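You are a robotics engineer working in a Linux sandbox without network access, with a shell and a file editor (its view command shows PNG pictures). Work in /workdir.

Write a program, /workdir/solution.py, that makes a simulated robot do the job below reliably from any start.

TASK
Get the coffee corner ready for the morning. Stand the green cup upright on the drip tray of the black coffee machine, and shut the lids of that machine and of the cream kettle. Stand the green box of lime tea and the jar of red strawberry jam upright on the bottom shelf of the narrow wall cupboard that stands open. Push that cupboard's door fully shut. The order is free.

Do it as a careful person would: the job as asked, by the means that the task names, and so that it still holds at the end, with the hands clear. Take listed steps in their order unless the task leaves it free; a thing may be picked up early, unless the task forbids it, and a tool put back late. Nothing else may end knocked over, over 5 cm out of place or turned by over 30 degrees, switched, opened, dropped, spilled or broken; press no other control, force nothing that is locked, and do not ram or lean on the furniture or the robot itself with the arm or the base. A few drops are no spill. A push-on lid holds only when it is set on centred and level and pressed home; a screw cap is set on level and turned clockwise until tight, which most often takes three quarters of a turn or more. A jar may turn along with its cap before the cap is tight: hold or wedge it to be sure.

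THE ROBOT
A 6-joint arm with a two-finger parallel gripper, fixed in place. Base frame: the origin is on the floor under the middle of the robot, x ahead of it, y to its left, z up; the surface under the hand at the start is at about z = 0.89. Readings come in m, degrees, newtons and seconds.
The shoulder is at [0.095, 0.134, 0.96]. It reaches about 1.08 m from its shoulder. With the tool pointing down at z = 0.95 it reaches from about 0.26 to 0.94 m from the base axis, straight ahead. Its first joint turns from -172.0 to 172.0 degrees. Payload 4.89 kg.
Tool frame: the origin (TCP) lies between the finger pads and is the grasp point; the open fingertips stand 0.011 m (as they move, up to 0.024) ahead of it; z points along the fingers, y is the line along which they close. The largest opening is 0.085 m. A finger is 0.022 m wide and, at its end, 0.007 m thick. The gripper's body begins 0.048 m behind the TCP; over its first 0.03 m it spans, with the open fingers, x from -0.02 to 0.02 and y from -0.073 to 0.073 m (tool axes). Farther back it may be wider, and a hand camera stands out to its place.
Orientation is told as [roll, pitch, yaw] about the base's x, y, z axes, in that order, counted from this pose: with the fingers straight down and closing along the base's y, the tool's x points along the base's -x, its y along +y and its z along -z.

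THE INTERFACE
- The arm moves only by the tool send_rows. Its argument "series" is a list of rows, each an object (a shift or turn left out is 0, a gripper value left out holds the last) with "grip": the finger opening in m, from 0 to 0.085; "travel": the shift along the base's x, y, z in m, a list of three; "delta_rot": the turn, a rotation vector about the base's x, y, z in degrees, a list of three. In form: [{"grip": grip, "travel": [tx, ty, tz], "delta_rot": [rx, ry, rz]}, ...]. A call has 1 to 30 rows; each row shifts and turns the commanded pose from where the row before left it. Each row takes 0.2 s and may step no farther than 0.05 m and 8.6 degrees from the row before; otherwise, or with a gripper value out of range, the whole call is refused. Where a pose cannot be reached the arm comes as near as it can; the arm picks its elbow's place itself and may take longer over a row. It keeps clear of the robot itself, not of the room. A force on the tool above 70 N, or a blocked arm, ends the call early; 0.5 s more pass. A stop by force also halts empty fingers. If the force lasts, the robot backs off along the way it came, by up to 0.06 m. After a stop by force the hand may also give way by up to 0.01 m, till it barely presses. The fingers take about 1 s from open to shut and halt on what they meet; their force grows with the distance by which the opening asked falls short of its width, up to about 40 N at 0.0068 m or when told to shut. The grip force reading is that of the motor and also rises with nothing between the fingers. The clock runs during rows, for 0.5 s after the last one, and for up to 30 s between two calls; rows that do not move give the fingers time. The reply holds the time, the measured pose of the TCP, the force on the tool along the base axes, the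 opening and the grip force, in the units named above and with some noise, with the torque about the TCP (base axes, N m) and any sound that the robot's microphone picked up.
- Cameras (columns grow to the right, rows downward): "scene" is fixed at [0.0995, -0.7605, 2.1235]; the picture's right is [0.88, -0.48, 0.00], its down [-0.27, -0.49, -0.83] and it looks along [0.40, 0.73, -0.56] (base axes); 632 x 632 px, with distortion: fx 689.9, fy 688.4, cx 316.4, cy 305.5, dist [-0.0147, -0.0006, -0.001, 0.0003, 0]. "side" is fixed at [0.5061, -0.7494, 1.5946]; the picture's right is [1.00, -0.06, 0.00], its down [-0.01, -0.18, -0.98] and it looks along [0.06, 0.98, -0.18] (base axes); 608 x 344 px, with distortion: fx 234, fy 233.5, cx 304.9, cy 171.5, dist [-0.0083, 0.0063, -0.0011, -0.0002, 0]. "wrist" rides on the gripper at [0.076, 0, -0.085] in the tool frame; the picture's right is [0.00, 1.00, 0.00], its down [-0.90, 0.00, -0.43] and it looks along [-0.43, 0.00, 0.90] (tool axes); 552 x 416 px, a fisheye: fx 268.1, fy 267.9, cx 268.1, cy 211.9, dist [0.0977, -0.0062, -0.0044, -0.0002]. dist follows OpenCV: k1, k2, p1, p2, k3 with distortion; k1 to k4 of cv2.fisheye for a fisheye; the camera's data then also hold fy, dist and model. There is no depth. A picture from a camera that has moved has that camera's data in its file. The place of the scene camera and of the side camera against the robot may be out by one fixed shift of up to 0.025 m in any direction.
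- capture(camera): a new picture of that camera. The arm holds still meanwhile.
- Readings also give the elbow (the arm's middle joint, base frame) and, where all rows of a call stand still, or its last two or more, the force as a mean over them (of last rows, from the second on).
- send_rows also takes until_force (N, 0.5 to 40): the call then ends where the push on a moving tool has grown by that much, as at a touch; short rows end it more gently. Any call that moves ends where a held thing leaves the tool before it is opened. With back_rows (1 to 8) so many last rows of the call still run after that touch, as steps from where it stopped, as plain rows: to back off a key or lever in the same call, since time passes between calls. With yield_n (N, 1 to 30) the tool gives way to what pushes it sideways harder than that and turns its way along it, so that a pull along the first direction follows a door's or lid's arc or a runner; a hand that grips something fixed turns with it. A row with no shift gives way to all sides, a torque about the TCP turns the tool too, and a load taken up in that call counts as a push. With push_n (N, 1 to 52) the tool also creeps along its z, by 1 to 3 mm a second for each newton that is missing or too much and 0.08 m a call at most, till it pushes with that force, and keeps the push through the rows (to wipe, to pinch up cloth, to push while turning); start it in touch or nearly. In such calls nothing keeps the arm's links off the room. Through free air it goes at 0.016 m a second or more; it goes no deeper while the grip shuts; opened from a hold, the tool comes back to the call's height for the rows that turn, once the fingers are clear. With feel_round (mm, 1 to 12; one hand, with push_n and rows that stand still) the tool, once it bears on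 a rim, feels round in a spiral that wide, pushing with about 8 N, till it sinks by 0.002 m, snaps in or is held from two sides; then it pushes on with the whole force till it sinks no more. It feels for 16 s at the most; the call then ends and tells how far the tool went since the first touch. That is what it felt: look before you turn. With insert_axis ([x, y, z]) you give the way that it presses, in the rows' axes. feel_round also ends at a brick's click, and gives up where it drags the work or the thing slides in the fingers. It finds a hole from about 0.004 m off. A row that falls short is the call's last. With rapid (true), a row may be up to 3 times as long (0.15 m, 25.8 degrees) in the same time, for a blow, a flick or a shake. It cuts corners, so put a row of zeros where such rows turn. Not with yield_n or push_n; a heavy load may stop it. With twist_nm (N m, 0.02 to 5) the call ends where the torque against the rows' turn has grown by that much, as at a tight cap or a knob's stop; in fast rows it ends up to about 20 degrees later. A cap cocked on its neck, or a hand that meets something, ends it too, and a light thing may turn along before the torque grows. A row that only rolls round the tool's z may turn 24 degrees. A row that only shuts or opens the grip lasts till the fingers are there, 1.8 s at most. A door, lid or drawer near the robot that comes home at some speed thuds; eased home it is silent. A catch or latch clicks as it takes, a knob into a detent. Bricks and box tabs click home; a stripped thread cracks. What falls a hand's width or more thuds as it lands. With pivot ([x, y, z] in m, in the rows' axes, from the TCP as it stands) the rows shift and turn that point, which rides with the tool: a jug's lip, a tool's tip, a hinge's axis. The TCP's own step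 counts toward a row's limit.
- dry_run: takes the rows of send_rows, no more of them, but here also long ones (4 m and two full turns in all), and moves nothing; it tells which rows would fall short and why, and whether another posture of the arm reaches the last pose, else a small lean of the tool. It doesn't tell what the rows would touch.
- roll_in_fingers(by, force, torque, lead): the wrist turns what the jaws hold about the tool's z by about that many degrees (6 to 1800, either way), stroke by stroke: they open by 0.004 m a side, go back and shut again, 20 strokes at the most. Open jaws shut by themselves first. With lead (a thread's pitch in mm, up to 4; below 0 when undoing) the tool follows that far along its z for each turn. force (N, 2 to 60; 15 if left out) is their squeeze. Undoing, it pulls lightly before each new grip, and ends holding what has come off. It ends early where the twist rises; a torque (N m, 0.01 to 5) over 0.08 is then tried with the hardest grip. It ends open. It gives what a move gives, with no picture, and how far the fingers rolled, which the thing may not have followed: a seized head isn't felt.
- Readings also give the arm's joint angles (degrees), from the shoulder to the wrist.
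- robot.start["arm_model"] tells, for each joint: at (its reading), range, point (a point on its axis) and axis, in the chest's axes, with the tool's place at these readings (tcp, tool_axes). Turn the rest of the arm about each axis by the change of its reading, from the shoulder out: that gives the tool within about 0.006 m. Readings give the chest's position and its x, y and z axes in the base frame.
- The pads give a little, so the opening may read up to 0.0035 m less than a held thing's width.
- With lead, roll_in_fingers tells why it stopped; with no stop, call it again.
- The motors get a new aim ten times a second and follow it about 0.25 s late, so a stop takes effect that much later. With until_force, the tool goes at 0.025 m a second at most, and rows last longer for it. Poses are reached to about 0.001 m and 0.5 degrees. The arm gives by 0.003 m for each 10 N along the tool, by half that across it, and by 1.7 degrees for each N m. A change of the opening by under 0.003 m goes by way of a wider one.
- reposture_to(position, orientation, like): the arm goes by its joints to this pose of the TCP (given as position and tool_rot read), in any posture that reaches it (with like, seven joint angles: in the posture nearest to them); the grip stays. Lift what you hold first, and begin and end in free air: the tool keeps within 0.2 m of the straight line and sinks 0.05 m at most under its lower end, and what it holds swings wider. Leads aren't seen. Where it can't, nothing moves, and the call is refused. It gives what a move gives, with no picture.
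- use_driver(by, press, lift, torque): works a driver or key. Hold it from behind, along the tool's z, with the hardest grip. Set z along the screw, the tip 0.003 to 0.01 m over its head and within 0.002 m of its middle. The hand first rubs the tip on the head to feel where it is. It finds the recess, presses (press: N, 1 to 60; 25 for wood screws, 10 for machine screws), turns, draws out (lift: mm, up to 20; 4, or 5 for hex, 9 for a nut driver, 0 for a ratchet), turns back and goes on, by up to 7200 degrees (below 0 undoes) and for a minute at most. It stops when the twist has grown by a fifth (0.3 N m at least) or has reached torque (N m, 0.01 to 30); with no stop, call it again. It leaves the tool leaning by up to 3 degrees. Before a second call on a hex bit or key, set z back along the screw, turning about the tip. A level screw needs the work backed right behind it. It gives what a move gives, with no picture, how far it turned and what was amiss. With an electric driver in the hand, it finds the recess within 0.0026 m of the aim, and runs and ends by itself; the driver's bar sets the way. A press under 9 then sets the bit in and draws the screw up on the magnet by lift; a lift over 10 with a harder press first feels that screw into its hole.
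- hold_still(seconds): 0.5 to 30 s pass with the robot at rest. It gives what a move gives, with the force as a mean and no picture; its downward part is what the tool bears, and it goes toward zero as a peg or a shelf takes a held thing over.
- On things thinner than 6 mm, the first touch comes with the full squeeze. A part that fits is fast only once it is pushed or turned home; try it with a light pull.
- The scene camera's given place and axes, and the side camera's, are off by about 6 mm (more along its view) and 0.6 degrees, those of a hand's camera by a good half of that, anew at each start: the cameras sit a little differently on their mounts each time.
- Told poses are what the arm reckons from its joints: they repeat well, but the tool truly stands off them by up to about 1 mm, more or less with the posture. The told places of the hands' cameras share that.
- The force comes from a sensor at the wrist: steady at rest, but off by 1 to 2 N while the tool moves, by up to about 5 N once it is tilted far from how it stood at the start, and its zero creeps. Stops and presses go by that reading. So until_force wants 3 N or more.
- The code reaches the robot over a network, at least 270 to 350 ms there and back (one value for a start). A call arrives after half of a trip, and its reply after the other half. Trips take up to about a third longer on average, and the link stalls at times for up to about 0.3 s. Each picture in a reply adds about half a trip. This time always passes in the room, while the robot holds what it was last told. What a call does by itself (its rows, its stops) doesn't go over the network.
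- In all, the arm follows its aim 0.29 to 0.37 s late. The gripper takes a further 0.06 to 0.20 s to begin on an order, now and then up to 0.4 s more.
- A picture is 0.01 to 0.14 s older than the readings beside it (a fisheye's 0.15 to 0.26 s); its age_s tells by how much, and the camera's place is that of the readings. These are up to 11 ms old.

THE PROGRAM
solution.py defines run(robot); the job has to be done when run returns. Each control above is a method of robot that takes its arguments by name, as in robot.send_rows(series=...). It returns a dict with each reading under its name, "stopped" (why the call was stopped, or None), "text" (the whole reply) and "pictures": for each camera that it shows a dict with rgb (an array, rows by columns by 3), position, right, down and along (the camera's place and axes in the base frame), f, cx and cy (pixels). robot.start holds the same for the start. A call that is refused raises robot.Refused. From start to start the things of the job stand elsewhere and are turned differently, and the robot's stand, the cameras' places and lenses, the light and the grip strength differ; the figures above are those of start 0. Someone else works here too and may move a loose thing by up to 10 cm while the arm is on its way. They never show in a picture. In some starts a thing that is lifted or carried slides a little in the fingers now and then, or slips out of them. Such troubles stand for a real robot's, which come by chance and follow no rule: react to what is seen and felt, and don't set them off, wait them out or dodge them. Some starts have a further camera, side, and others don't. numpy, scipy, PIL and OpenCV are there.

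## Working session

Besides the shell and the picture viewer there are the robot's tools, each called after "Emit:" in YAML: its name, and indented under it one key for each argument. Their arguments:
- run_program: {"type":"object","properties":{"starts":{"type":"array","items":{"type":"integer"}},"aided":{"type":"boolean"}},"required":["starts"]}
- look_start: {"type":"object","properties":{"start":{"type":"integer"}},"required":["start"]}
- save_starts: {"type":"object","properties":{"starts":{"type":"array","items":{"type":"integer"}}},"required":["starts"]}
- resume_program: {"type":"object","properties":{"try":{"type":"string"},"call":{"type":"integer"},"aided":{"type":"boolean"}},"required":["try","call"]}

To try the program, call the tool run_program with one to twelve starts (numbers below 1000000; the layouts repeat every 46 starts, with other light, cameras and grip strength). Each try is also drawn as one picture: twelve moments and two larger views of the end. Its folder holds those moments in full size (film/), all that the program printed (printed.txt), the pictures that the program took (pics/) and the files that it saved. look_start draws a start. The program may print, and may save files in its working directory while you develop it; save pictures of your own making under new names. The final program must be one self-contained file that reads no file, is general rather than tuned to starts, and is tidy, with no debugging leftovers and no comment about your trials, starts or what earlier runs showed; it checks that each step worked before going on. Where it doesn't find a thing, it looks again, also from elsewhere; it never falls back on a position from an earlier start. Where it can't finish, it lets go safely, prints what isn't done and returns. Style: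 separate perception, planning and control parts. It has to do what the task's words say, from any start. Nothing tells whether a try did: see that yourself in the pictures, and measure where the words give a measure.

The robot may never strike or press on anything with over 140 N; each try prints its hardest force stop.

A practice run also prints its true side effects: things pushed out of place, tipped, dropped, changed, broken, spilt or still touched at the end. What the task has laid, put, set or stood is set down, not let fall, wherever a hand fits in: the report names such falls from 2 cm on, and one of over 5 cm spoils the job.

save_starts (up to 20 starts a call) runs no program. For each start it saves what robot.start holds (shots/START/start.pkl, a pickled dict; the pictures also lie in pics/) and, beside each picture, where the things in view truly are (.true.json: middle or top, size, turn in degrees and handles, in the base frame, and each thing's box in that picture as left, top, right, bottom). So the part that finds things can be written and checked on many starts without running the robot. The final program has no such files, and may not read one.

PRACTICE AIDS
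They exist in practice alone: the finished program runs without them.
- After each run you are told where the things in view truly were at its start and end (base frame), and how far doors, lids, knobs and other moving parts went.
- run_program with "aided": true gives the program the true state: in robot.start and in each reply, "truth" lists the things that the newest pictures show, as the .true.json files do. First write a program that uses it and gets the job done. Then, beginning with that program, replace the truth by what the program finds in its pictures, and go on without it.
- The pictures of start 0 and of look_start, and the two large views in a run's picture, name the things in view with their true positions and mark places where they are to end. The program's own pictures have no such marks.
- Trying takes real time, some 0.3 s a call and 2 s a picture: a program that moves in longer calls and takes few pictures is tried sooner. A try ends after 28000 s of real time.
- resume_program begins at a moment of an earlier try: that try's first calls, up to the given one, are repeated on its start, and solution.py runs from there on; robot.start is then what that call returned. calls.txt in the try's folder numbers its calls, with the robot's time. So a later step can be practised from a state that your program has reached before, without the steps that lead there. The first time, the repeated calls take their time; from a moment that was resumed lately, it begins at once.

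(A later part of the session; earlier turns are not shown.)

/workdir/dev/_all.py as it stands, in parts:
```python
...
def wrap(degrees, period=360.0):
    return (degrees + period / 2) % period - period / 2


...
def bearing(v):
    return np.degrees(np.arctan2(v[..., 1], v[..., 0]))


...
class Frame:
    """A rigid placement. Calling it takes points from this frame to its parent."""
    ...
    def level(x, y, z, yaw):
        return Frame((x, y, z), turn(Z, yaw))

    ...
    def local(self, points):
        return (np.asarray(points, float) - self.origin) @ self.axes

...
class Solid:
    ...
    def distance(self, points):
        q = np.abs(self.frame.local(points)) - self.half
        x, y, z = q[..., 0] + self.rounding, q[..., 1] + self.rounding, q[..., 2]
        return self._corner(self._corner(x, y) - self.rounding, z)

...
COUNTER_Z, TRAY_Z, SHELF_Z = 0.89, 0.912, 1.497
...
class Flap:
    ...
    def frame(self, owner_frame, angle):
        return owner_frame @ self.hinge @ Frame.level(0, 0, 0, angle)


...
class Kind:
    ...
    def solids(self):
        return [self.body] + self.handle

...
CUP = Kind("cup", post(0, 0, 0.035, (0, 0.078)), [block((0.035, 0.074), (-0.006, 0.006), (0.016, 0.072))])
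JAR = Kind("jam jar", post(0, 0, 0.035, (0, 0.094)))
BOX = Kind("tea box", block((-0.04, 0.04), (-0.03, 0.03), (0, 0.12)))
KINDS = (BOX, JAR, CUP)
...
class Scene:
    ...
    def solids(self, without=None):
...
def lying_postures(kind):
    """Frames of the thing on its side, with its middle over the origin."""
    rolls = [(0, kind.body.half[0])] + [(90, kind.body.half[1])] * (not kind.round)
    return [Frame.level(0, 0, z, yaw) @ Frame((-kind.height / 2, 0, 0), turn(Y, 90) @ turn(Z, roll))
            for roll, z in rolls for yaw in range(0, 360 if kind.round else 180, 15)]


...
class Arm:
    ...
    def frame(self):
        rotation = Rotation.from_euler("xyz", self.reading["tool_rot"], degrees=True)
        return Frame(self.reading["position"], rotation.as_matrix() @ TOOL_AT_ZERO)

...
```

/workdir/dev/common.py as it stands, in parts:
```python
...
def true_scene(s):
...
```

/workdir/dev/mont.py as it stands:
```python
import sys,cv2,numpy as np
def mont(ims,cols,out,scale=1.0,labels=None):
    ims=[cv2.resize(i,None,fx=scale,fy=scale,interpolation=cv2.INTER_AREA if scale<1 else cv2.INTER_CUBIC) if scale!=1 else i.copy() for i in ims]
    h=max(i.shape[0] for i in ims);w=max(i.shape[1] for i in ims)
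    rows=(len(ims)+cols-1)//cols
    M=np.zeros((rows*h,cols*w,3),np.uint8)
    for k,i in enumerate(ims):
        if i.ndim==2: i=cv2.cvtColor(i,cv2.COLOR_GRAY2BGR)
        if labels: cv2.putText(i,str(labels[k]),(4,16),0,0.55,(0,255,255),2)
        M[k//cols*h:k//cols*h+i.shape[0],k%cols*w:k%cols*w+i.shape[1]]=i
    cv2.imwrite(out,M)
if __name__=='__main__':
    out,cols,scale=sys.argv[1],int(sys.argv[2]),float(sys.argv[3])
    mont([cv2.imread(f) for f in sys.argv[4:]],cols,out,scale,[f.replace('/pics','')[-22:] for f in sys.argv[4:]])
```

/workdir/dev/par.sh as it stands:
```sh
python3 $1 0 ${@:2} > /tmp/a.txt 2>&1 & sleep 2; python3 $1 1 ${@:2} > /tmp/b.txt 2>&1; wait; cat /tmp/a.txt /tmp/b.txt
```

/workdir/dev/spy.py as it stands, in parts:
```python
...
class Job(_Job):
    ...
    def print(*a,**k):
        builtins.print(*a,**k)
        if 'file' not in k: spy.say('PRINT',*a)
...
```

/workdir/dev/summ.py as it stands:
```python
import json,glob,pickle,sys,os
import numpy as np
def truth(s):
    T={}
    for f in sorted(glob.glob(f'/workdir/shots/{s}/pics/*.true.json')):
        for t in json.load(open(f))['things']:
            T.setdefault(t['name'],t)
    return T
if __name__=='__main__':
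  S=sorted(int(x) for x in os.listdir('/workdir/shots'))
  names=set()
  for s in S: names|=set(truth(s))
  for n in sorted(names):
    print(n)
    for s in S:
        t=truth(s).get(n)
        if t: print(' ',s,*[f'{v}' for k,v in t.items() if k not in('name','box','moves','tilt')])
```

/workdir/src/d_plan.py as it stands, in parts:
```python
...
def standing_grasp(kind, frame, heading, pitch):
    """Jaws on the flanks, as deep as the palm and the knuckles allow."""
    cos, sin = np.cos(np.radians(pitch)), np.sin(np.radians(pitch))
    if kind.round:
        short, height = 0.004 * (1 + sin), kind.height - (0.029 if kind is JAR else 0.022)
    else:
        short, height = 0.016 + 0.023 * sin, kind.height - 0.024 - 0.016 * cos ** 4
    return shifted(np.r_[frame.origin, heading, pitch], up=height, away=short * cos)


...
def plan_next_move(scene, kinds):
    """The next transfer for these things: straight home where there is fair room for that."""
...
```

```bash
cd /workdir; sed -n '/#143 /,/#19[0-9] .*shut/p' runs/029_start212/calls.log | grep -v "capture wrist" | cut -c1-190; grep -B6 "held thing left" runs/012_start150/calls.log | cut -c1-190; grep -h -A2 "held thing left" runs/0{0,1}*/calls.log | cut -c1-190
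```

```text
   NOTICE box [-0.146  0.096  1.497] y84 e2/1d | jar [-0.323 -0.139  0.89 ] y90 e2 | cup [-0.298  0.023  0.912] y150 e4/5d 1.2s
  #144 423.8 pick_up>approach 7r K=[-0.327 -0.143  0.954] h35 p30 F=[0.9, -0.5, -0.1] o=0.0853 g=0.1  
  #145 425.8 pick_up>grip 2r K=[-0.328 -0.143  0.955] h35 p30 F=[-0.8, 0.1, 3.6] o=0.0715 g=40.2  
  #146 427.9 pick_up 6r K=[-0.327 -0.142  0.985] h35 p30 F=[0.2, 0.2, -5.3] o=0.0715 g=39.9  
   HOLD jam jar  [0. 0. 0.] 0.0  e2
  #148 432.1 set_down>line_up>line_up>go 17r K=[-0.306 -0.115  1.183] h56 p30 F=[0.3, 0.5, -0.1] o=0.0 g=28.7 STOP stopped in row 12: the held thing left the tool 
     TRUTH jam jar moved [-0.022  0.114 -0.041] in hand [0.236 0.115 0.105] was [ 0.012 -0.     0.015] tilt 90 foot 0.876
     TRUTH coffee cup moved [0.019 0.013 0.   ] in hand [0.131 0.096 0.236] was [-0.026  0.133  0.113] tilt 0 foot 0.912
PRINT Could not set down the jam jar: stopped in row 12: the held thing left the tool; the commanded pose is now the measured one.
  #149 434.5 let_go>grip 2r K=[-0.307 -0.114  1.182] h55 p30 F=[0.6, -0.1, -0.5] o=0.0848 g=0.1  
     TRUTH jam jar moved [ 0.005 -0.002 -0.002] in hand [0.235 0.111 0.11 ] was [0.236 0.115 0.105] tilt 90 foot 0.875
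  #150 439.8 retreat 12r K=[-0.307 -0.114  1.282] h55 p30 F=[0.4, 0.2, -0.6] o=0.0848 g=0.2  
  #151 444.9 inspect>inspect 20r K=[-0.263 -0.191  1.131] h150 p60 F=[0.6, -0.7, -0.6] o=0.0848 g=0.1  
   NOTICE box [-0.146  0.096  1.497] y84 e2/1d | jar? [-0.39  -0.115  0.925] y115 LYING e3 | cup [-0.292  0.042  0.912] y145 e0/1d 4.8s
  #153 454.3 search>inspect>inspect 15r K=[-0.272 -0.181  1.191] h85 p80 F=[0.7, -0.7, -0.2] o=0.0848 g=0.2  
   NOTICE box [-0.146  0.096  1.497] y84 e2/1d | jar [-0.392 -0.114  0.925] y115 LYING e2 | cup [-0.292  0.043  0.912] y149 e1/5d 4.5s
  #155 463.4 inspect>inspect 15r K=[-0.262 -0.191  1.131] h150 p60 F=[0.5, -0.4, -1.1] o=0.0848 g=0.1  
   NOTICE box [-0.146  0.096  1.497] y84 e2/1d | jar [-0.39  -0.115  0.925] y115 LYING e3 | cup [-0.292  0.041  0.912] y145 e1/1d 1.6s
PLAN cup h95 p30 [-0.3    0.023  0.912] room 10 cpu 111
  #157 470.2 pick_up>approach>go 17r K=[-0.282 -0.076  1.104] h95 p30 F=[0.2, 0.6, -1.1] o=0.0848 g=0.1  
   NOTICE box [-0.146  0.096  1.497] y84 e2/1d | jar [-0.39  -0.115  0.925] y115 LYING e3 | cup [-0.292  0.042  0.912] y145 e0/1d 0.9s
  #159 474.1 pick_up>approach>go 7r K=[-0.284 -0.05   1.048] h95 p30 F=[0.6, 0.4, -0.2] o=0.0848 g=0.0  
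   NOTICE box [-0.146  0.096  1.497] y84 e2/1d | jar [-0.39  -0.115  0.925] y115 LYING e3 | cup [-0.292  0.041  0.912] y145 e1/1d 0.9s
  #161 477.8 pick_up>approach>go 7r K=[-0.287 -0.028  1.006] h95 p30 F=[0.7, 0.5, -0.5] o=0.0848 g=0.0  
   NOTICE box [-0.146  0.096  1.497] y84 e2/1d | jar [-0.39  -0.115  0.925] y115 LYING e3 | cup [-0.292  0.041  0.912] y145 e1/1d 0.9s
  #163 482.0 pick_up>approach 6r K=[-0.289  0.002  0.988] h95 p30 F=[1.2, 0.2, -0.8] o=0.0848 g=0.0  
   NOTICE box [-0.146  0.096  1.497] y84 e2/1d | jar [-0.39  -0.115  0.925] y115 LYING e3 | cup [-0.292  0.043  0.912] y145 e1/1d 0.9s
  #165 486.5 pick_up>approach 7r K=[-0.292  0.038  0.968] h95 p30 F=[0.3, 0.5, 0.2] o=0.0848 g=0.1  
  #166 488.6 pick_up>grip 2r K=[-0.292  0.038  0.968] h95 p30 F=[0.9, 0.8, 2.2] o=0.0697 g=40.4  
  #167 490.7 pick_up 6r K=[-0.291  0.039  0.997] h95 p30 F=[0.6, 0.2, -3.3] o=0.0697 g=40.5  
   HOLD cup  [0. 0. 0.] 0.0  e2/1d
  #169 495.1 set_down>line_up>line_up>go 11r K=[-0.273 -0.089  0.987] h103 p30 F=[1.1, 0.6, -2.7] o=0.0697 g=40.4  
   HOLD cup  [0. 0. 0.] 0.0  e1/1d
  #171 501.8 set_down 13r K=[-0.297  0.018  0.98 ] h104 p30 F=[0.6, 0.1, -2.5] o=0.0697 g=40.3  
   HOLD cup  [0. 0. 0.] 0.0  e1/1d
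  #173 505.7 set_down>lower_onto>feel 14r K=[-0.298  0.019  0.968] h104 p30 F=[0.9, -0.1, -0.7] o=0.0697 g=40.3 STOP stopped in row 10: the force on the tool changed by as much as was asked 
  #174 507.5 set_down>lower_onto>let_go>grip 2r K=[-0.298  0.019  0.968] h104 p30 F=[0.6, 0.5, -0.6] o=0.0853 g=0.0  
  #175 511.1 set_down 13r K=[-0.272 -0.089  0.988] h104 p30 F=[1.3, -0.3, -0.7] o=0.0853 g=0.1  
   NOTICE box [-0.146  0.096  1.497] y84 e2/1d | jar [-0.388 -0.116  0.925] y115 LYING e5 | cup [-0.299  0.025  0.912] y154 e2/1d 1.7s
  #177 517.5 inspect>inspect 16r K=[-0.262 -0.19   1.132] h150 p60 F=[1.2, 0.0, -0.6] o=0.0848 g=0.0  
   NOTICE box [-0.146  0.096  1.497] y84 e2/1d | jar [-0.39  -0.115  0.925] y115 LYING e3 | cup [-0.299  0.025  0.912] y154 e2/1d 1.6s
  #179 523.8 inspect>inspect 15r K=[-0.2   -0.182  1.264] h90 p35 F=[0.7, 0.1, -0.5] o=0.0853 g=0.0  
   NOTICE box [-0.146  0.096  1.497] y84 e2/1d | jar [-0.39  -0.115  0.925] y115 LYING e3 | cup [-0.299  0.025  0.912] y154 e2/1d 0.3s
   ANGLE coffee machine's lid 0 [-0.0]
   ANGLE kettle's lid 0 [-0.0]
  #181 529.1 inspect>inspect 15r K=[-0.253 -0.094  1.634] h80 p20 F=[0.4, 0.3, -0.2] o=0.0848 g=0.0  
   NOTICE box [-0.146  0.096  1.497] y84 e2/1d | jar [-0.39  -0.115  0.925] y115 LYING e3 | cup [-0.299  0.025  0.912] y154 e2/1d 0.4s
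  #183 534.1 inspect>inspect 15r K=[-0.2   -0.182  1.264] h90 p35 F=[0.4, 0.7, -0.2] o=0.0848 g=0.1  
   NOTICE box [-0.146  0.096  1.497] y84 e2/1d | jar [-0.39  -0.115  0.925] y115 LYING e3 | cup [-0.299  0.025  0.912] y154 e2/1d 0.3s
   ANGLE coffee machine's lid 0 [-0.0]
   ANGLE kettle's lid 0 [-0.0]
  #185 539.1 inspect>inspect 15r K=[-0.253 -0.094  1.633] h80 p20 F=[0.2, -0.4, -0.5] o=0.0848 g=0.1  
   NOTICE box [-0.146  0.096  1.497] y84 e2/1d | jar [-0.39  -0.115  0.925] y115 LYING e3 | cup [-0.299  0.025  0.912] y154 e2/1d 0.4s
  #187 544.1 inspect>inspect 15r K=[-0.2   -0.181  1.264] h90 p35 F=[0.4, 0.4, -0.6] o=0.0848 g=0.0  
   NOTICE box [-0.146  0.096  1.497] y84 e2/1d | jar [-0.39  -0.115  0.925] y115 LYING e3 | cup [-0.299  0.025  0.912] y154 e2/1d 0.3s
   ANGLE coffee machine's lid 0 [-0.0]
   ANGLE kettle's lid 0 [-0.0]
  #189 549.2 inspect>inspect 15r K=[-0.253 -0.094  1.634] h80 p20 F=[0.7, 0.2, -0.8] o=0.0848 g=0.1  
   NOTICE box [-0.146  0.096  1.497] y84 e2/1d | jar [-0.39  -0.115  0.925] y115 LYING e3 | cup [-0.299  0.025  0.912] y154 e2/1d 0.4s
  #191 553.9 shut>push>grip 2r K=[-0.253 -0.094  1.634] h80 p20 F=[0.6, 0.7, -0.8] o=0.0 g=31.5  
   NOTICE box [-0.145  0.095  1.497] y85 e4/-0d | jar [-0.228 -0.09   0.89 ] y45 e2 | cup [-0.355 -0.103  0.89 ] y-95 e1/4d 1.9s
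  #80 271.8 pick_up>approach 7r K=[-0.227 -0.096  0.955] h95 p30 F=[2.3, -0.2, 2.2] o=0.0853 g=0.0  
  #81 274.2 pick_up>grip 2r K=[-0.227 -0.096  0.955] h95 p30 F=[2.4, 0.1, 1.8] o=0.0704 g=20.8  
  #82 276.4 pick_up 6r K=[-0.228 -0.095  0.985] h95 p30 F=[2.3, -0.1, -3.3] o=0.0704 g=20.5  
  #83 capture wrist pick_up>has_slid>has_slid
   HOLD jam jar  [0. 0. 0.] 0.0  e3
  #84 280.3 set_down>line_up>go 17r K=[-0.235 -0.088  1.099] h95 p30 F=[1.3, 0.5, 2.9] o=0.0 g=16.5 STOP stopped in row 8: the held thing left the tool 
     TRUTH jam jar moved [ 0.003  0.006 -0.03 ] in hand [ 0.137 -0.005  0.087] was [0.011 0.001 0.016] tilt 0 foot 0.89
PRINT Could not set down the jam jar: stopped in row 8: the held thing left the tool; the commanded pose is now the measured one.
  #23 64.0 go>travel>glide>_run>_send 20r uf=None p=[0.3441, 0.4117, 1.1583] F=[-1.0, 2.0, 0.6] o=0.0112 g=1.0 stopped in row 11: the held thing left the tool 
     TRUTH jam jar [0.367 0.401 0.937] moved [0.011 0.039 0.   ] in hand [ 0.2022 -0.0236  0.0903] was [ 0.0384 -0.0006  0.0303] tilt 0 foot 0.89
  #24 capture wrist lost jam jar
--
  #36 90.3 go>travel>glide>_run>_send 11r uf=None p=[0.5214, 0.1644, 0.9984] F=[-0.4, -0.7, -1.0] o=0.0 g=10.8 stopped in row 10: the held thing left the tool 
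     TRUTH coffee cup [0.487 0.172 0.929] moved [ 0.064 -0.041 -0.03 ] in hand [0.0633 0.0334 0.0306] was [ 0.0022 -0.013   0.0259] tilt 0 foot 0.89
  #37 capture wrist lost cup
--
  #97 298.7 pick_up>grip_gently>grip 2r K=[-0.229 -0.232  0.986] h37 p90 F=[1.0, -0.2, 0.0] o=0.0596 g=2.5 STOP stopped in row 2: the held thing left the tool 
  #98 300.5 pick_up>grip_gently>grip 2r K=[-0.229 -0.232  0.986] h37 p90 F=[1.2, -0.4, 0.2] o=0.0592 g=11.0  
  #99 302.6 pick_up 6r K=[-0.228 -0.232  1.016] h37 p90 F=[0.7, -0.2, -1.4] o=0.0592 g=10.9  
--
  #93 267.3 pick_up>grip_gently>grip 2r K=[-0.056 -0.11   0.986] h-49 p90 F=[-0.8, 0.5, -0.3] o=0.0583 g=0.1 STOP stopped in row 2: the held thing left the tool 
  #94 269.2 pick_up>grip_gently>grip 2r K=[-0.056 -0.11   0.986] h-49 p90 F=[-0.4, 0.5, 0.0] o=0.0563 g=1.1  
  #95 270.7 pick_up>grip_gently>grip 2r K=[-0.056 -0.11   0.987] h-49 p90 F=[-0.1, 1.0, -0.1] o=0.0557 g=10.7  
--
  #110 336.3 pick_up>grip_gently>grip 2r K=[-0.108 -0.231  0.986] h41 p90 F=[0.8, 0.0, -0.3] o=0.0596 g=1.8 STOP stopped in row 2: the held thing left the tool 
  #111 338.0 pick_up>grip_gently>grip 2r K=[-0.108 -0.231  0.986] h40 p90 F=[0.6, 0.3, 0.2] o=0.0588 g=7.7  
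  #112 339.4 pick_up>grip_gently>grip 2r K=[-0.108 -0.231  0.986] h40 p90 F=[0.7, 0.3, 0.2] o=0.0588 g=9.7  
--
  #70 232.7 pick_up>grip_gently>grip 2r K=[-0.086 -0.182  0.973] h8 p24 F=[-1.1, 1.1, -2.3] o=0.0602 g=0.0 STOP stopped in row 2: the held thing left the tool 
  #71 234.1 pick_up>grip_gently>grip 2r K=[-0.086 -0.182  0.973] h8 p24 F=[-0.6, 1.3, -2.4] o=0.0602 g=0.0  
  #72 236.2 pick_up>grip_gently>grip 2r K=[-0.086 -0.182  0.973] h8 p24 F=[-0.5, 1.0, -2.3] o=0.0589 g=1.9  
--
  #84 280.3 set_down>line_up>go 17r K=[-0.235 -0.088  1.099] h95 p30 F=[1.3, 0.5, 2.9] o=0.0 g=16.5 STOP stopped in row 8: the held thing left the tool 
     TRUTH jam jar moved [ 0.003  0.006 -0.03 ] in hand [ 0.137 -0.005  0.087] was [0.011 0.001 0.016] tilt 0 foot 0.89
PRINT Could not set down the jam jar: stopped in row 8: the held thing left the tool; the commanded pose is now the measured one.
  #85 282.7 let_go>grip 2r K=[-0.234 -0.088  1.097] h95 p30 F=[2.4, -0.4, 2.4] o=0.0848 g=0.1  
  #86 288.0 retreat 12r K=[-0.234 -0.088  1.197] h95 p30 F=[2.2, -0.7, 1.6] o=0.0848 g=0.2  
```

```bash
cd /workdir; sed -i 's/short, height = 0.016 + 0.023 \* sin/short, height = 0.010 + 0.033 * sin/' src/d_plan.py; sed -n 1,134p src/d_plan.py; cat src/b_shapes.py
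```

```text
# ======================================================================================
# Planning
# ======================================================================================

SHOULDER = np.array([0.06, 0.0, 0.96])
UPPER_ARM, FOREARM, WRIST_OFFSET, WRIST_LINK, HAND_LENGTH = 0.425, 0.392, 0.134, 0.1, 0.242
JOINT_RANGE = np.array([(-165, 165), (-60, 100), (6, 163), (15, 271), (12, 147), (-172, 172)])
ROOM_PER_DEGREE = np.array([2, 2, 2, 4, 8, 3]) / 1000    # a joint's distance from its limit, as a clearance
STAND = [block((-0.14, 0.17), (-0.23, 0.13), (0, 0.8)), post(0.06, 0, 0.075, (0, 1.03)),
         post(-0.08, -0.2, 0.06, (0, 1.6)), post(-0.05, -0.21, 0.11, (1.5, 1.66))]
LEAST_ROOM, FAIR_ROOM, AMPLE_ROOM = 0.004, 0.011, 0.022
POSE_SCALE = np.array([1, 1, 1, 0.004, 0.004])      # metres that a unit of each pose part counts


def solve_arm(poses):
    """Joint angles for the poses (elbow up), the slack that the joints have left, and
    spheres round the shoulder, the upper arm, the forearm and the wrist as (centres, radius)."""
    axes = tool_axes(poses)
    fingers = axes[..., 2]
    centre = poses[:, :3] - HAND_LENGTH * fingers - SHOULDER
    spread = norm(centre[:, :2])
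    q1 = np.arctan2(centre[:, 1], centre[:, 0]) - np.arcsin(np.minimum(WRIST_OFFSET / spread, 1))
    out = np.c_[np.cos(q1), np.sin(q1), 0 * q1]
    side = np.cross(Z, out)
    q5 = np.arccos(np.clip(dot(fingers, side), -1, 1))
    dip = np.arctan2(-dot(fingers, out), -fingers[:, 2])
    link = out * np.cos(dip)[:, None] - Z * np.sin(dip)[:, None]
    wrist = centre - WRIST_LINK * link - WRIST_OFFSET * side
    q3 = np.arccos(np.clip((dot(wrist, wrist) - UPPER_ARM ** 2 - FOREARM ** 2) / (2 * UPPER_ARM * FOREARM), -1, 1))
    q2 = np.arctan2(dot(wrist, out), wrist[:, 2]) - np.arctan2(FOREARM * np.sin(q3), UPPER_ARM + FOREARM * np.cos(q3))
    q6 = np.arctan2(dot(axes[..., 0], np.cross(link, fingers)), -dot(axes[..., 0], link))
    joints = np.degrees(np.c_[q1, q2, q3, q2 + q3 - dip, q5, q6])
    middle = JOINT_RANGE.mean(1)
    joints = wrap(joints - middle) + middle
    slack = (ROOM_PER_DEGREE * np.minimum(joints - JOINT_RANGE[:, 0], JOINT_RANGE[:, 1] - joints)).min(1)
    slack = np.minimum(slack, spread - WRIST_OFFSET - 0.03)

    def row(a, b, count):
        return SHOULDER + np.linspace(a, b, count, axis=1)

    elbow = UPPER_ARM * (out * np.sin(q2)[:, None] + Z * np.cos(q2)[:, None])
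    knee = wrist + WRIST_OFFSET * side
    root = row(0.138 * side, 0.3 * elbow + 0.138 * side, 4)
    upper = np.hstack([row(0.45 * elbow + 0.138 * side, elbow + 0.138 * side, 4), row(elbow, elbow + 0.07 * side, 2)])
    fore = row(elbow + 0.007 * side, wrist + 0.007 * side, 9)
    joint = np.hstack([row(wrist - 0.01 * side, knee, 4), row(knee - 0.024 * link, knee + 0.05 * link, 2)])
    return joints, slack, [(root, 0.082), (upper, 0.066), (fore, 0.069), (joint, 0.044)]


def between(a, b, step=0.012):
    return np.linspace(a, b, int(norm((b - a) * POSE_SCALE) / step) + 2)


def along(corners, step=0.012):
    return np.vstack([between(a, b, step) for a, b in zip(corners, corners[1:])])


def unwound(pose):
    """The same pose, with the heading counted so that the last joint need not cross its gap."""
    first_joint = solve_arm(pose[None])[0][0, 0]
    return np.r_[pose[:3], first_joint + wrap(pose[3] - first_joint), pose[4]]


class Space:
    """The room as the arm meets it with a certain opening and load (points in the tool frame)."""

    def __init__(self, solids, opening=OPEN, load=np.zeros((0, 3))):
        self.solids = solids + STAND
        self.hand = np.vstack([hand_spheres(opening), np.c_[load, np.zeros(len(load))]])

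    def hand_points(self, poses):
        return poses[:, None, :3] + self.hand[:, :3] @ tool_axes(poses).transpose(0, 2, 1)

    def room(self, poses):
        """For each pose the least clearance, or the joints' slack where that is less."""
        shape, poses = np.shape(poses)[:-1], np.reshape(poses, (-1, 5))
        _, room, links = solve_arm(poses)
        hand = self.hand_points(poses)
        outer = self.hand[:, 2] > -0.13
        for centres, radius in links[:3]:
            gaps = norm(hand[:, outer, None] - centres[:, None]) - self.hand[outer, 3, None] - radius
            room = np.minimum(room, gaps.min((1, 2)))
        points = np.hstack([hand] + [centres for centres, _ in links[1:]])
        radii = np.concatenate([self.hand[:, 3]] + [np.full(c.shape[1], r) for c, r in links[1:]])
        for solid in self.solids:
            live = room > -0.03
            room[live] = np.minimum(room[live], (solid.distance(points[live]) - radii).min(1))
        return room.reshape(shape)

    def route(self, start, goal):
        """Corner poses of a free way, or None. Near its ends it need be no roomier than they are."""
        ends = np.array([unwound(start), unwound(goal)])
        end_room = self.room(ends) - 0.003

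        def free_part(a, b):
            poses = between(a, b)
            jumps = np.abs(np.diff(solve_arm(poses)[0], axis=0)).max(1) > 15
            wanted = (end_room + 0.12 * norm((poses[1:, None] - ends) * POSE_SCALE)).min(1)
            blocked = jumps | (self.room(poses[1:]) < np.minimum(wanted, margin))
            return poses[:np.argmax(np.r_[blocked, True]) + 1], not blocked.any()

        for margin in (AMPLE_ROOM, FAIR_ROOM) if end_room[1] > -0.002 else ():
            way = grow_trees(ends, free_part)
            if way:
                return straighten(way, lambda a, b: free_part(a, b)[1])
        return None


def grow_trees(ends, free_part):
    """Grows a tree of free straight moves from each end until the two meet."""
    if free_part(*ends)[1]:
        return list(ends)
    random = np.random.default_rng(0)
    trees = [[[ends[0]]], [[ends[1]]]]
    for attempt in range(250):
        play = np.array([0.2, 0.2, 0.2, 50, 40]) * min(1, 0.4 + attempt / 50)
        aim = random.uniform(ends.min(0) - play, ends.max(0) + play)
        for tree in trees[::(-1) ** attempt]:
            way = min(tree, key=lambda way: norm((way[-1] - aim) * POSE_SCALE))
            part, arrived = free_part(way[-1], aim)
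            aim = part[-1 if arrived else 2 * (len(part) - 1) // 3]
            tree.append(way if np.array_equal(aim, way[-1]) else way + [aim])
        if arrived:
            return trees[0][-1] + trees[1][-1][-2::-1]
    return None


def straighten(way, free):
    """Drops the corners that aren't needed and draws the others toward the straight line."""
    for share in (1, 1, 0.5, 1, 0.5, 0.25, 0.25, 1):
        for i in range(len(way) - 2, 0, -1):
            line = between(way[i - 1], way[i + 1])
            foot = line[np.argmin(norm((line - way[i]) * POSE_SCALE))]
            corner = way[i] + share * (foot - way[i])
# ======================================================================================
# Shapes of the hand, the furniture, the appliances and the loose things
# ======================================================================================

OPEN = 0.085
HAND_CAMERA = np.array([0.076, 0, -0.085])


def finger_advance(opening):
    """How far the fingertips move ahead as the jaws close to this opening."""
    return 0.013 * (1 - (min(opening, OPEN) / OPEN) ** 2.3)


def hand_spheres(opening):
    """Rows of (x, y, z, radius) in the tool frame that cover the hand; the first eight are the fingers."""
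    y, z = opening / 2, finger_advance(opening)
    paired = [(0, y + 0.004, z + 0.002, 0.011), (0, y + 0.005, z - 0.01, 0.011), (0, y + 0.006, z - 0.023, 0.012),
              (0, y + 0.018, z - 0.042, 0.016), (0, y / 2 + 0.037, -0.064, 0.016), (0, y / 4 + 0.045, -0.086, 0.016),
              (0, 0.026, -0.076, 0.021), (-0.04, 0.008, -0.089, 0.017), (-0.04, 0.008, -0.11, 0.017)]
    single = [(0, 0, -0.068, 0.023), (0.081, 0, -0.098, 0.02), (0.052, 0, -0.113, 0.012)]
    single += [(0, 0, depth, 0.041) for depth in np.linspace(-0.115, -0.268, 6)]
    return np.array([(x, s * y, z, r) for x, y, z, r in paired for s in (-1, 1)] + single)


def hand_clouds(opening):
    """Clouds of points in the tool frame whose hulls cover what the hand camera sees of the hand."""
    y, z = opening / 2, finger_advance(opening)
    finger = grid((-0.011, 0.011), (y, y + 0.01), (z - 0.03, z + 0.011))
    link = [(0, -0.08), (y - 0.008, z - 0.04), (y + 0.01, z - 0.027), (y + 0.031, z - 0.034), (y / 2 + 0.052, -0.08)]
    palm = [(0, -0.08), (0, -0.049), (0.017, -0.049), (0.04, -0.08)]
    clouds = [finger] + [np.insert(flat, 0, 0.0135, axis=1) for flat in (link, palm)]
    return [cloud * (1, side, 1) for cloud in clouds for side in (-1, 1)]


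COUNTER_Z, TRAY_Z, SHELF_Z = 0.89, 0.912, 1.497

# Kitchen frame: origin on the floor under the cupboard door's hinge, x to the right along
# the wall, y into the wall.
FURNITURE = [
    block((-3, 3), (-0.30, 0.5), (0, COUNTER_Z)),               # counter
    block((-3, 3), (-0.34, 0.5), (0, 0.86)),                    # its fronts, handles and knobs
    block((-3, 3), (0.315, 1), (0, 3)),                         # wall
    block((-2, -0.60), (-0.23, 0.3), (0.8, 0.90)),              # draining board
    block((0.035, 0.65), (-0.25, 0.28), (0.8, 0.935)),          # hob
    block((-0.40, 0), (0.02, 0.4), (1.48, SHELF_Z)),            # bottom shelf
    block((-0.40, 0), (0.04, 0.4), (1.703, 2.2)),               # upper shelf with its jars
    block((-0.40, 0), (0.23, 0.4), (1.48, 1.72)),               # packets at the back
    block((-0.40, -0.382), (0.02, 0.4), (1.48, 2.2)),           # cupboard's left side
    block((-0.014, 0.003), (0.02, 0.4), (1.48, 2.2)),           # cupboard's right side
    block((-3, -0.399), (0, 0.4), (1.475, 2.2)),                # neighbouring cupboards
    block((-0.45, -0.42), (-0.04, 0), (1.50, 1.66)),            # their nearest handle
    block((0, 0.65), (-0.16, 0.4), (1.66, 2.2)),                # cooker hood
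    block((-1.5, 1.0), (-2, -0.85), (0, 1.0)),                  # table and chairs
]
WORKTOP = (-0.66, 0.08), (-0.30, 0.12)                          # where loose things may be
SHELF = (-0.36, -0.04), (0.05, 0.13)
BACK_STRIP = (-0.55, 0.0), (-0.05, 0.2)                         # where appliances may be
UNSURVEYED = [                                                  # kept clear of until it has been looked at
    block(*WORKTOP, (0.8, 1.02)),
    block((-0.6, 0.03), (-0.03, 0.3), (0.8, 1.19)),
    block((-0.6, 0.03), (0.06, 0.3), (0.8, 1.37)),
    block((-0.03, 0.04), (-0.4, 0), (1.48, 2.2)),
]

# Brewer frame: origin under the middle of the drip tray, y toward the machine's back.
BREWER = [
    block((-0.077, 0.077), (-0.066, 0.25), (0.8, TRAY_Z), 0.06),    # foot
    block((-0.055, 0.055), (0.06, 0.25), (0.8, 1.12), 0.025),       # column and tank
    block((-0.058, 0.058), (-0.016, 0.138), (1.07, 1.172), 0.05),   # head with its buttons
    block((-0.045, 0.045), (0.01, 0.12), (1.05, 1.1), 0.04),        # underside of the head
    post(0, 0.003, 0.011, (1.035, 1.1)),                            # spout
]

# Kettle frame: origin under the middle of the body, y away from the handle.
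KETTLE = [
    post(0, 0, 0.09, (0.8, 0.925)),                             # base
    post(0, 0, 0.08, (0.8, 1.0)),                               # body
    post(0, 0, 0.069, (0.8, 1.105)),
    block((-0.014, 0.014), (-0.137, 0), (0.93, 1.10)),          # handle
    post(-0.085, -0.054, 0.022, (0.8, 0.945)),                  # switch
]


@dataclass(eq=False)
class Flap:
    """A hinged part. In its own frame x runs from the hinge to the free edge, y out of its
    outer face and z along the hinge; it opens by turning about z."""
    name: str
    owner: str
    hinge: Frame
    solids: list
    widest: float

    def frame(self, owner_frame, angle):
        return owner_frame @ self.hinge @ Frame.level(0, 0, 0, angle)


BREWER_LID = Flap("coffee machine's lid", "brewer", Frame((0, 0.132, 1.175), np.c_[-Y, Z, -X]),
                  [block((0, 0.148), (0, 0.031), (-0.06, 0.06)),
                   block((0.14, 0.173), (0.004, 0.016), (-0.018, 0.018))], 80)
KETTLE_LID = Flap("kettle's lid", "kettle", Frame((0, -0.059, 1.105), np.c_[Y, Z, X]),
                  [block((0, 0.104), (-0.012, 0.012), (-0.057, 0.057)),
                   block((0.062, 0.087), (0, 0.027), (-0.012, 0.012))], 82)
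DOOR = Flap("cupboard door", "kitchen", Frame.level(0, 0, 1.481, 180),
            [block((0, 0.396), (-0.019, 0), (0, 0.7)),
             block((0.358, 0.374), (0, 0.038), (0.025, 0.175))], 95)
FLAPS = (BREWER_LID, KETTLE_LID, DOOR)


@dataclass(eq=False)
class Kind:
    """A loose thing. Its frame's origin is the middle of its foot."""
    name: str
    body: Solid
    handle: list = field(default_factory=list)

    @property
    def height(self):
        return 2 * self.body.half[2]

    @property
    def round(self):
        return self.body.rounding > 0

    @property
    def solids(self):
        return [self.body] + self.handle

    @property
    def hull(self):
        """Points spread over the outside."""
        parts = [solid.frame(grid(*[(-1, 0, 1)] * 3) * solid.half) for solid in self.solids if not solid.rounding]
        if self.round:
            parts += [ring(self.body.rounding, z, 12) for z in (0, self.height / 2, self.height)]
        return np.vstack(parts)


CUP = Kind("cup", post(0, 0, 0.035, (0, 0.078)), [block((0.035, 0.074), (-0.006, 0.006), (0.016, 0.072))])
JAR = Kind("jam jar", post(0, 0, 0.035, (0, 0.094)))
BOX = Kind("tea box", block((-0.04, 0.04), (-0.03, 0.03), (0, 0.12)))
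KINDS = (BOX, JAR, CUP)


@dataclass
class Scene:
    """What is known of the room: frames of the fixtures and things, angles of the flaps, grasps that failed."""
    kitchen: Frame
    brewer: Frame = None
    kettle: Frame = None
    angles: dict = field(default_factory=dict)
    things: dict = field(default_factory=dict)
    failed_grasps: list = field(default_factory=list)

    def flap_frame(self, flap, angle=None):
        return flap.frame(getattr(self, flap.owner), self.angles[flap] if angle is None else angle)

    def with_thing(self, kind, frame):
        return replace(self, things={**self.things, kind: frame})

    def solids(self, without=None):
        solids = placed(FURNITURE, self.kitchen)
        if self.brewer and self.kettle:
            solids += placed(BREWER, self.brewer) + placed(KETTLE, self.kettle)
        else:
            solids += placed(UNSURVEYED, self.kitchen)
        for flap in self.angles:
            if flap is not without:
                solids += placed(flap.solids, self.flap_frame(flap))
        for kind, frame in self.things.items():
            if kind is not without:
                solids += placed(kind.solids, frame)
        return solids
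```

```bash
cd /workdir; python3 dev/common.py; cat > dev/t_lying.py <<'E'
from t_job import *
def lying_layout(s):
    rng=np.random.default_rng(s);sc=true_scene(s%34);K=sc.kitchen;k=KINDS[s%3];p0=K.local(sc.things.pop(k).origin)
    if k is not BOX: sc.things[BOX]=K@Frame.level(-0.145,0.095,SHELF_Z,85)
    if k is CUP: sc.things[JAR]=K@Frame.level(-0.27,0.09,SHELF_Z,85)
    while True:
        P=lying_postures(k);p=p0+np.r_[rng.normal(0,0.05,2),0]+(0,0.03,0)
        f=Frame(K(p))@P[rng.integers(len(P))]
        if k is CUP: f=f@Frame.level(0,0,0,rng.choice((-62,62)))
        if p[1]>-0.268 and p[0]>-0.56 and min(x.distance(f(k.hull)).min() for x in sc.solids()[2:])>0.003: sc.things[k]=f;return sc,k
if __name__=='__main__':
    for s in (range(int(sys.argv[2]),int(sys.argv[3])) if len(sys.argv)==4 else list(map(int,sys.argv[2].split(','))))[int(sys.argv[1])::2]:
        sc,k=lying_layout(s);f=sc.things[k];K=sc.kitchen;t=time.time();p=plan_next_move(sc,[k])
        print(s,k.name[-3:],K.local(f(k.body.frame.origin))[:2],f'dir{wrap(bearing(f.axes[:,2])-K.yaw):.0f}',f'p{p.grasp[4]:.0f} r{p.room*1000:.0f}' if p else 'NONE',f'{time.time()-t:.0f}s',flush=True)
E
timeout 570 bash dev/par.sh dev/t_lying.py 0 60 | paste - - - | column -t -s$'\t'
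```

```text
bash: column: command not found
```

```bash
cat /tmp/a.txt /tmp/b.txt | paste - - -; cat /tmp/a.txt /tmp/b.txt | grep -c NONE
```

```text
0 box [-0.221 -0.209] dir150 NONE 0s	2 cup [-0.325 -0.228] dir-180 p145 r6 2s	4 jar [-0.095 -0.198] dir15 p125 r23 1s
6 box [-0.157 -0.064] dir-165 p125 r23 1s	8 cup [-0.392 -0.17 ] dir105 p135 r6 3s	10 jar [-0.354 -0.217] dir-30 p125 r22 1s
12 box [-0.025 -0.081] dir60 NONE 0s	14 cup [-0.43  -0.093] dir30 NONE 0s	16 jar [-0.344 -0.103] dir-30 p145 r20 1s
18 box [-0.046 -0.171] dir165 p125 r22 1s	20 cup [-0.419 -0.132] dir15 p145 r6 3s	22 jar [-0.085 -0.172] dir75 p125 r18 0s
24 box [-0.138 -0.058] dir135 NONE 0s	26 cup [-0.463  0.021] dir-150 p145 r6 2s	28 jar [-0.328 -0.209] dir-30 p125 r25 0s
30 box [-0.087 -0.154] dir75 NONE 0s	32 cup [-0.453 -0.028] dir150 p125 r6 3s	34 jar [-0.358 -0.154] dir75 NONE 0s
36 box [-0.118 -0.089] dir-165 p125 r17 1s	38 cup [-0.325 -0.189] dir75 NONE 0s	40 jar [-0.42  -0.129] dir-165 NONE 0s
42 box [-0.039 -0.082] dir60 NONE 0s	44 cup [-0.437 -0.113] dir-90 p135 r6 3s	46 jar [-0.12  -0.133] dir135 NONE 0s
48 box [-0.087 -0.081] dir60 NONE 0s	50 cup [-0.481 -0.059] dir-30 p145 r6 3s	52 jar [-0.386 -0.16 ] dir-150 NONE 0s
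54 box [-0.155 -0.212] dir45 p145 r16 1s	56 cup [-0.519 -0.171] dir150 p125 r6 3s	58 jar [-0.212 -0.207] dir15 p125 r24 1s
1 jar [-0.163 -0.091] dir45 NONE 0s	3 box [-0.114 -0.263] dir105 NONE 0s	5 cup [-0.538 -0.004] dir90 p125 r6 3s
7 jar [-0.433 -0.074] dir-120 p125 r19 1s	9 box [-0.064 -0.195] dir75 p125 r24 1s	11 cup [-0.494 -0.123] dir-105 NONE 0s
13 jar [-0.295 -0.136] dir-30 p125 r24 1s	15 box [-0.134 -0.099] dir-165 p125 r27 1s	17 cup [-0.51  -0.033] dir-165 p145 r6 3s
19 jar [-0.229 -0.142] dir-60 p125 r24 1s	21 box [-0.058 -0.054] dir75 NONE 0s	23 cup [-0.51  -0.057] dir90 NONE 0s
25 jar [-0.276 -0.105] dir120 NONE 0s	27 box [-0.071 -0.049] dir-180 NONE 0s	29 cup [-0.43  -0.116] dir120 p145 r6 3s
31 jar [-0.223 -0.158] dir-120 p125 r22 1s	33 box [-0.276 -0.148] dir150 NONE 0s	35 cup [-0.533  0.004] dir15 NONE 0s
37 jar [-0.107 -0.109] dir90 NONE 0s	39 box [-0.043 -0.123] dir90 NONE 0s	41 cup [-0.449 -0.193] dir-75 NONE 0s
43 jar [-0.393 -0.149] dir-120 NONE 0s	45 box [-0.023 -0.245] dir135 p125 r21 1s	47 cup [-0.511  0.012] dir-15 p145 r6 3s
49 jar [-0.094 -0.196] dir-180 p125 r23 1s	51 box [-0.083 -0.084] dir165 NONE 0s	53 cup [-0.434 -0.162] dir-30 p145 r6 2s
55 jar [-0.096 -0.205] dir120 p125 r17 0s	57 box [-0.06  -0.118] dir120 NONE 0s	59 cup [-0.516 -0.17 ] dir-165 p145 r6 2s
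27
```

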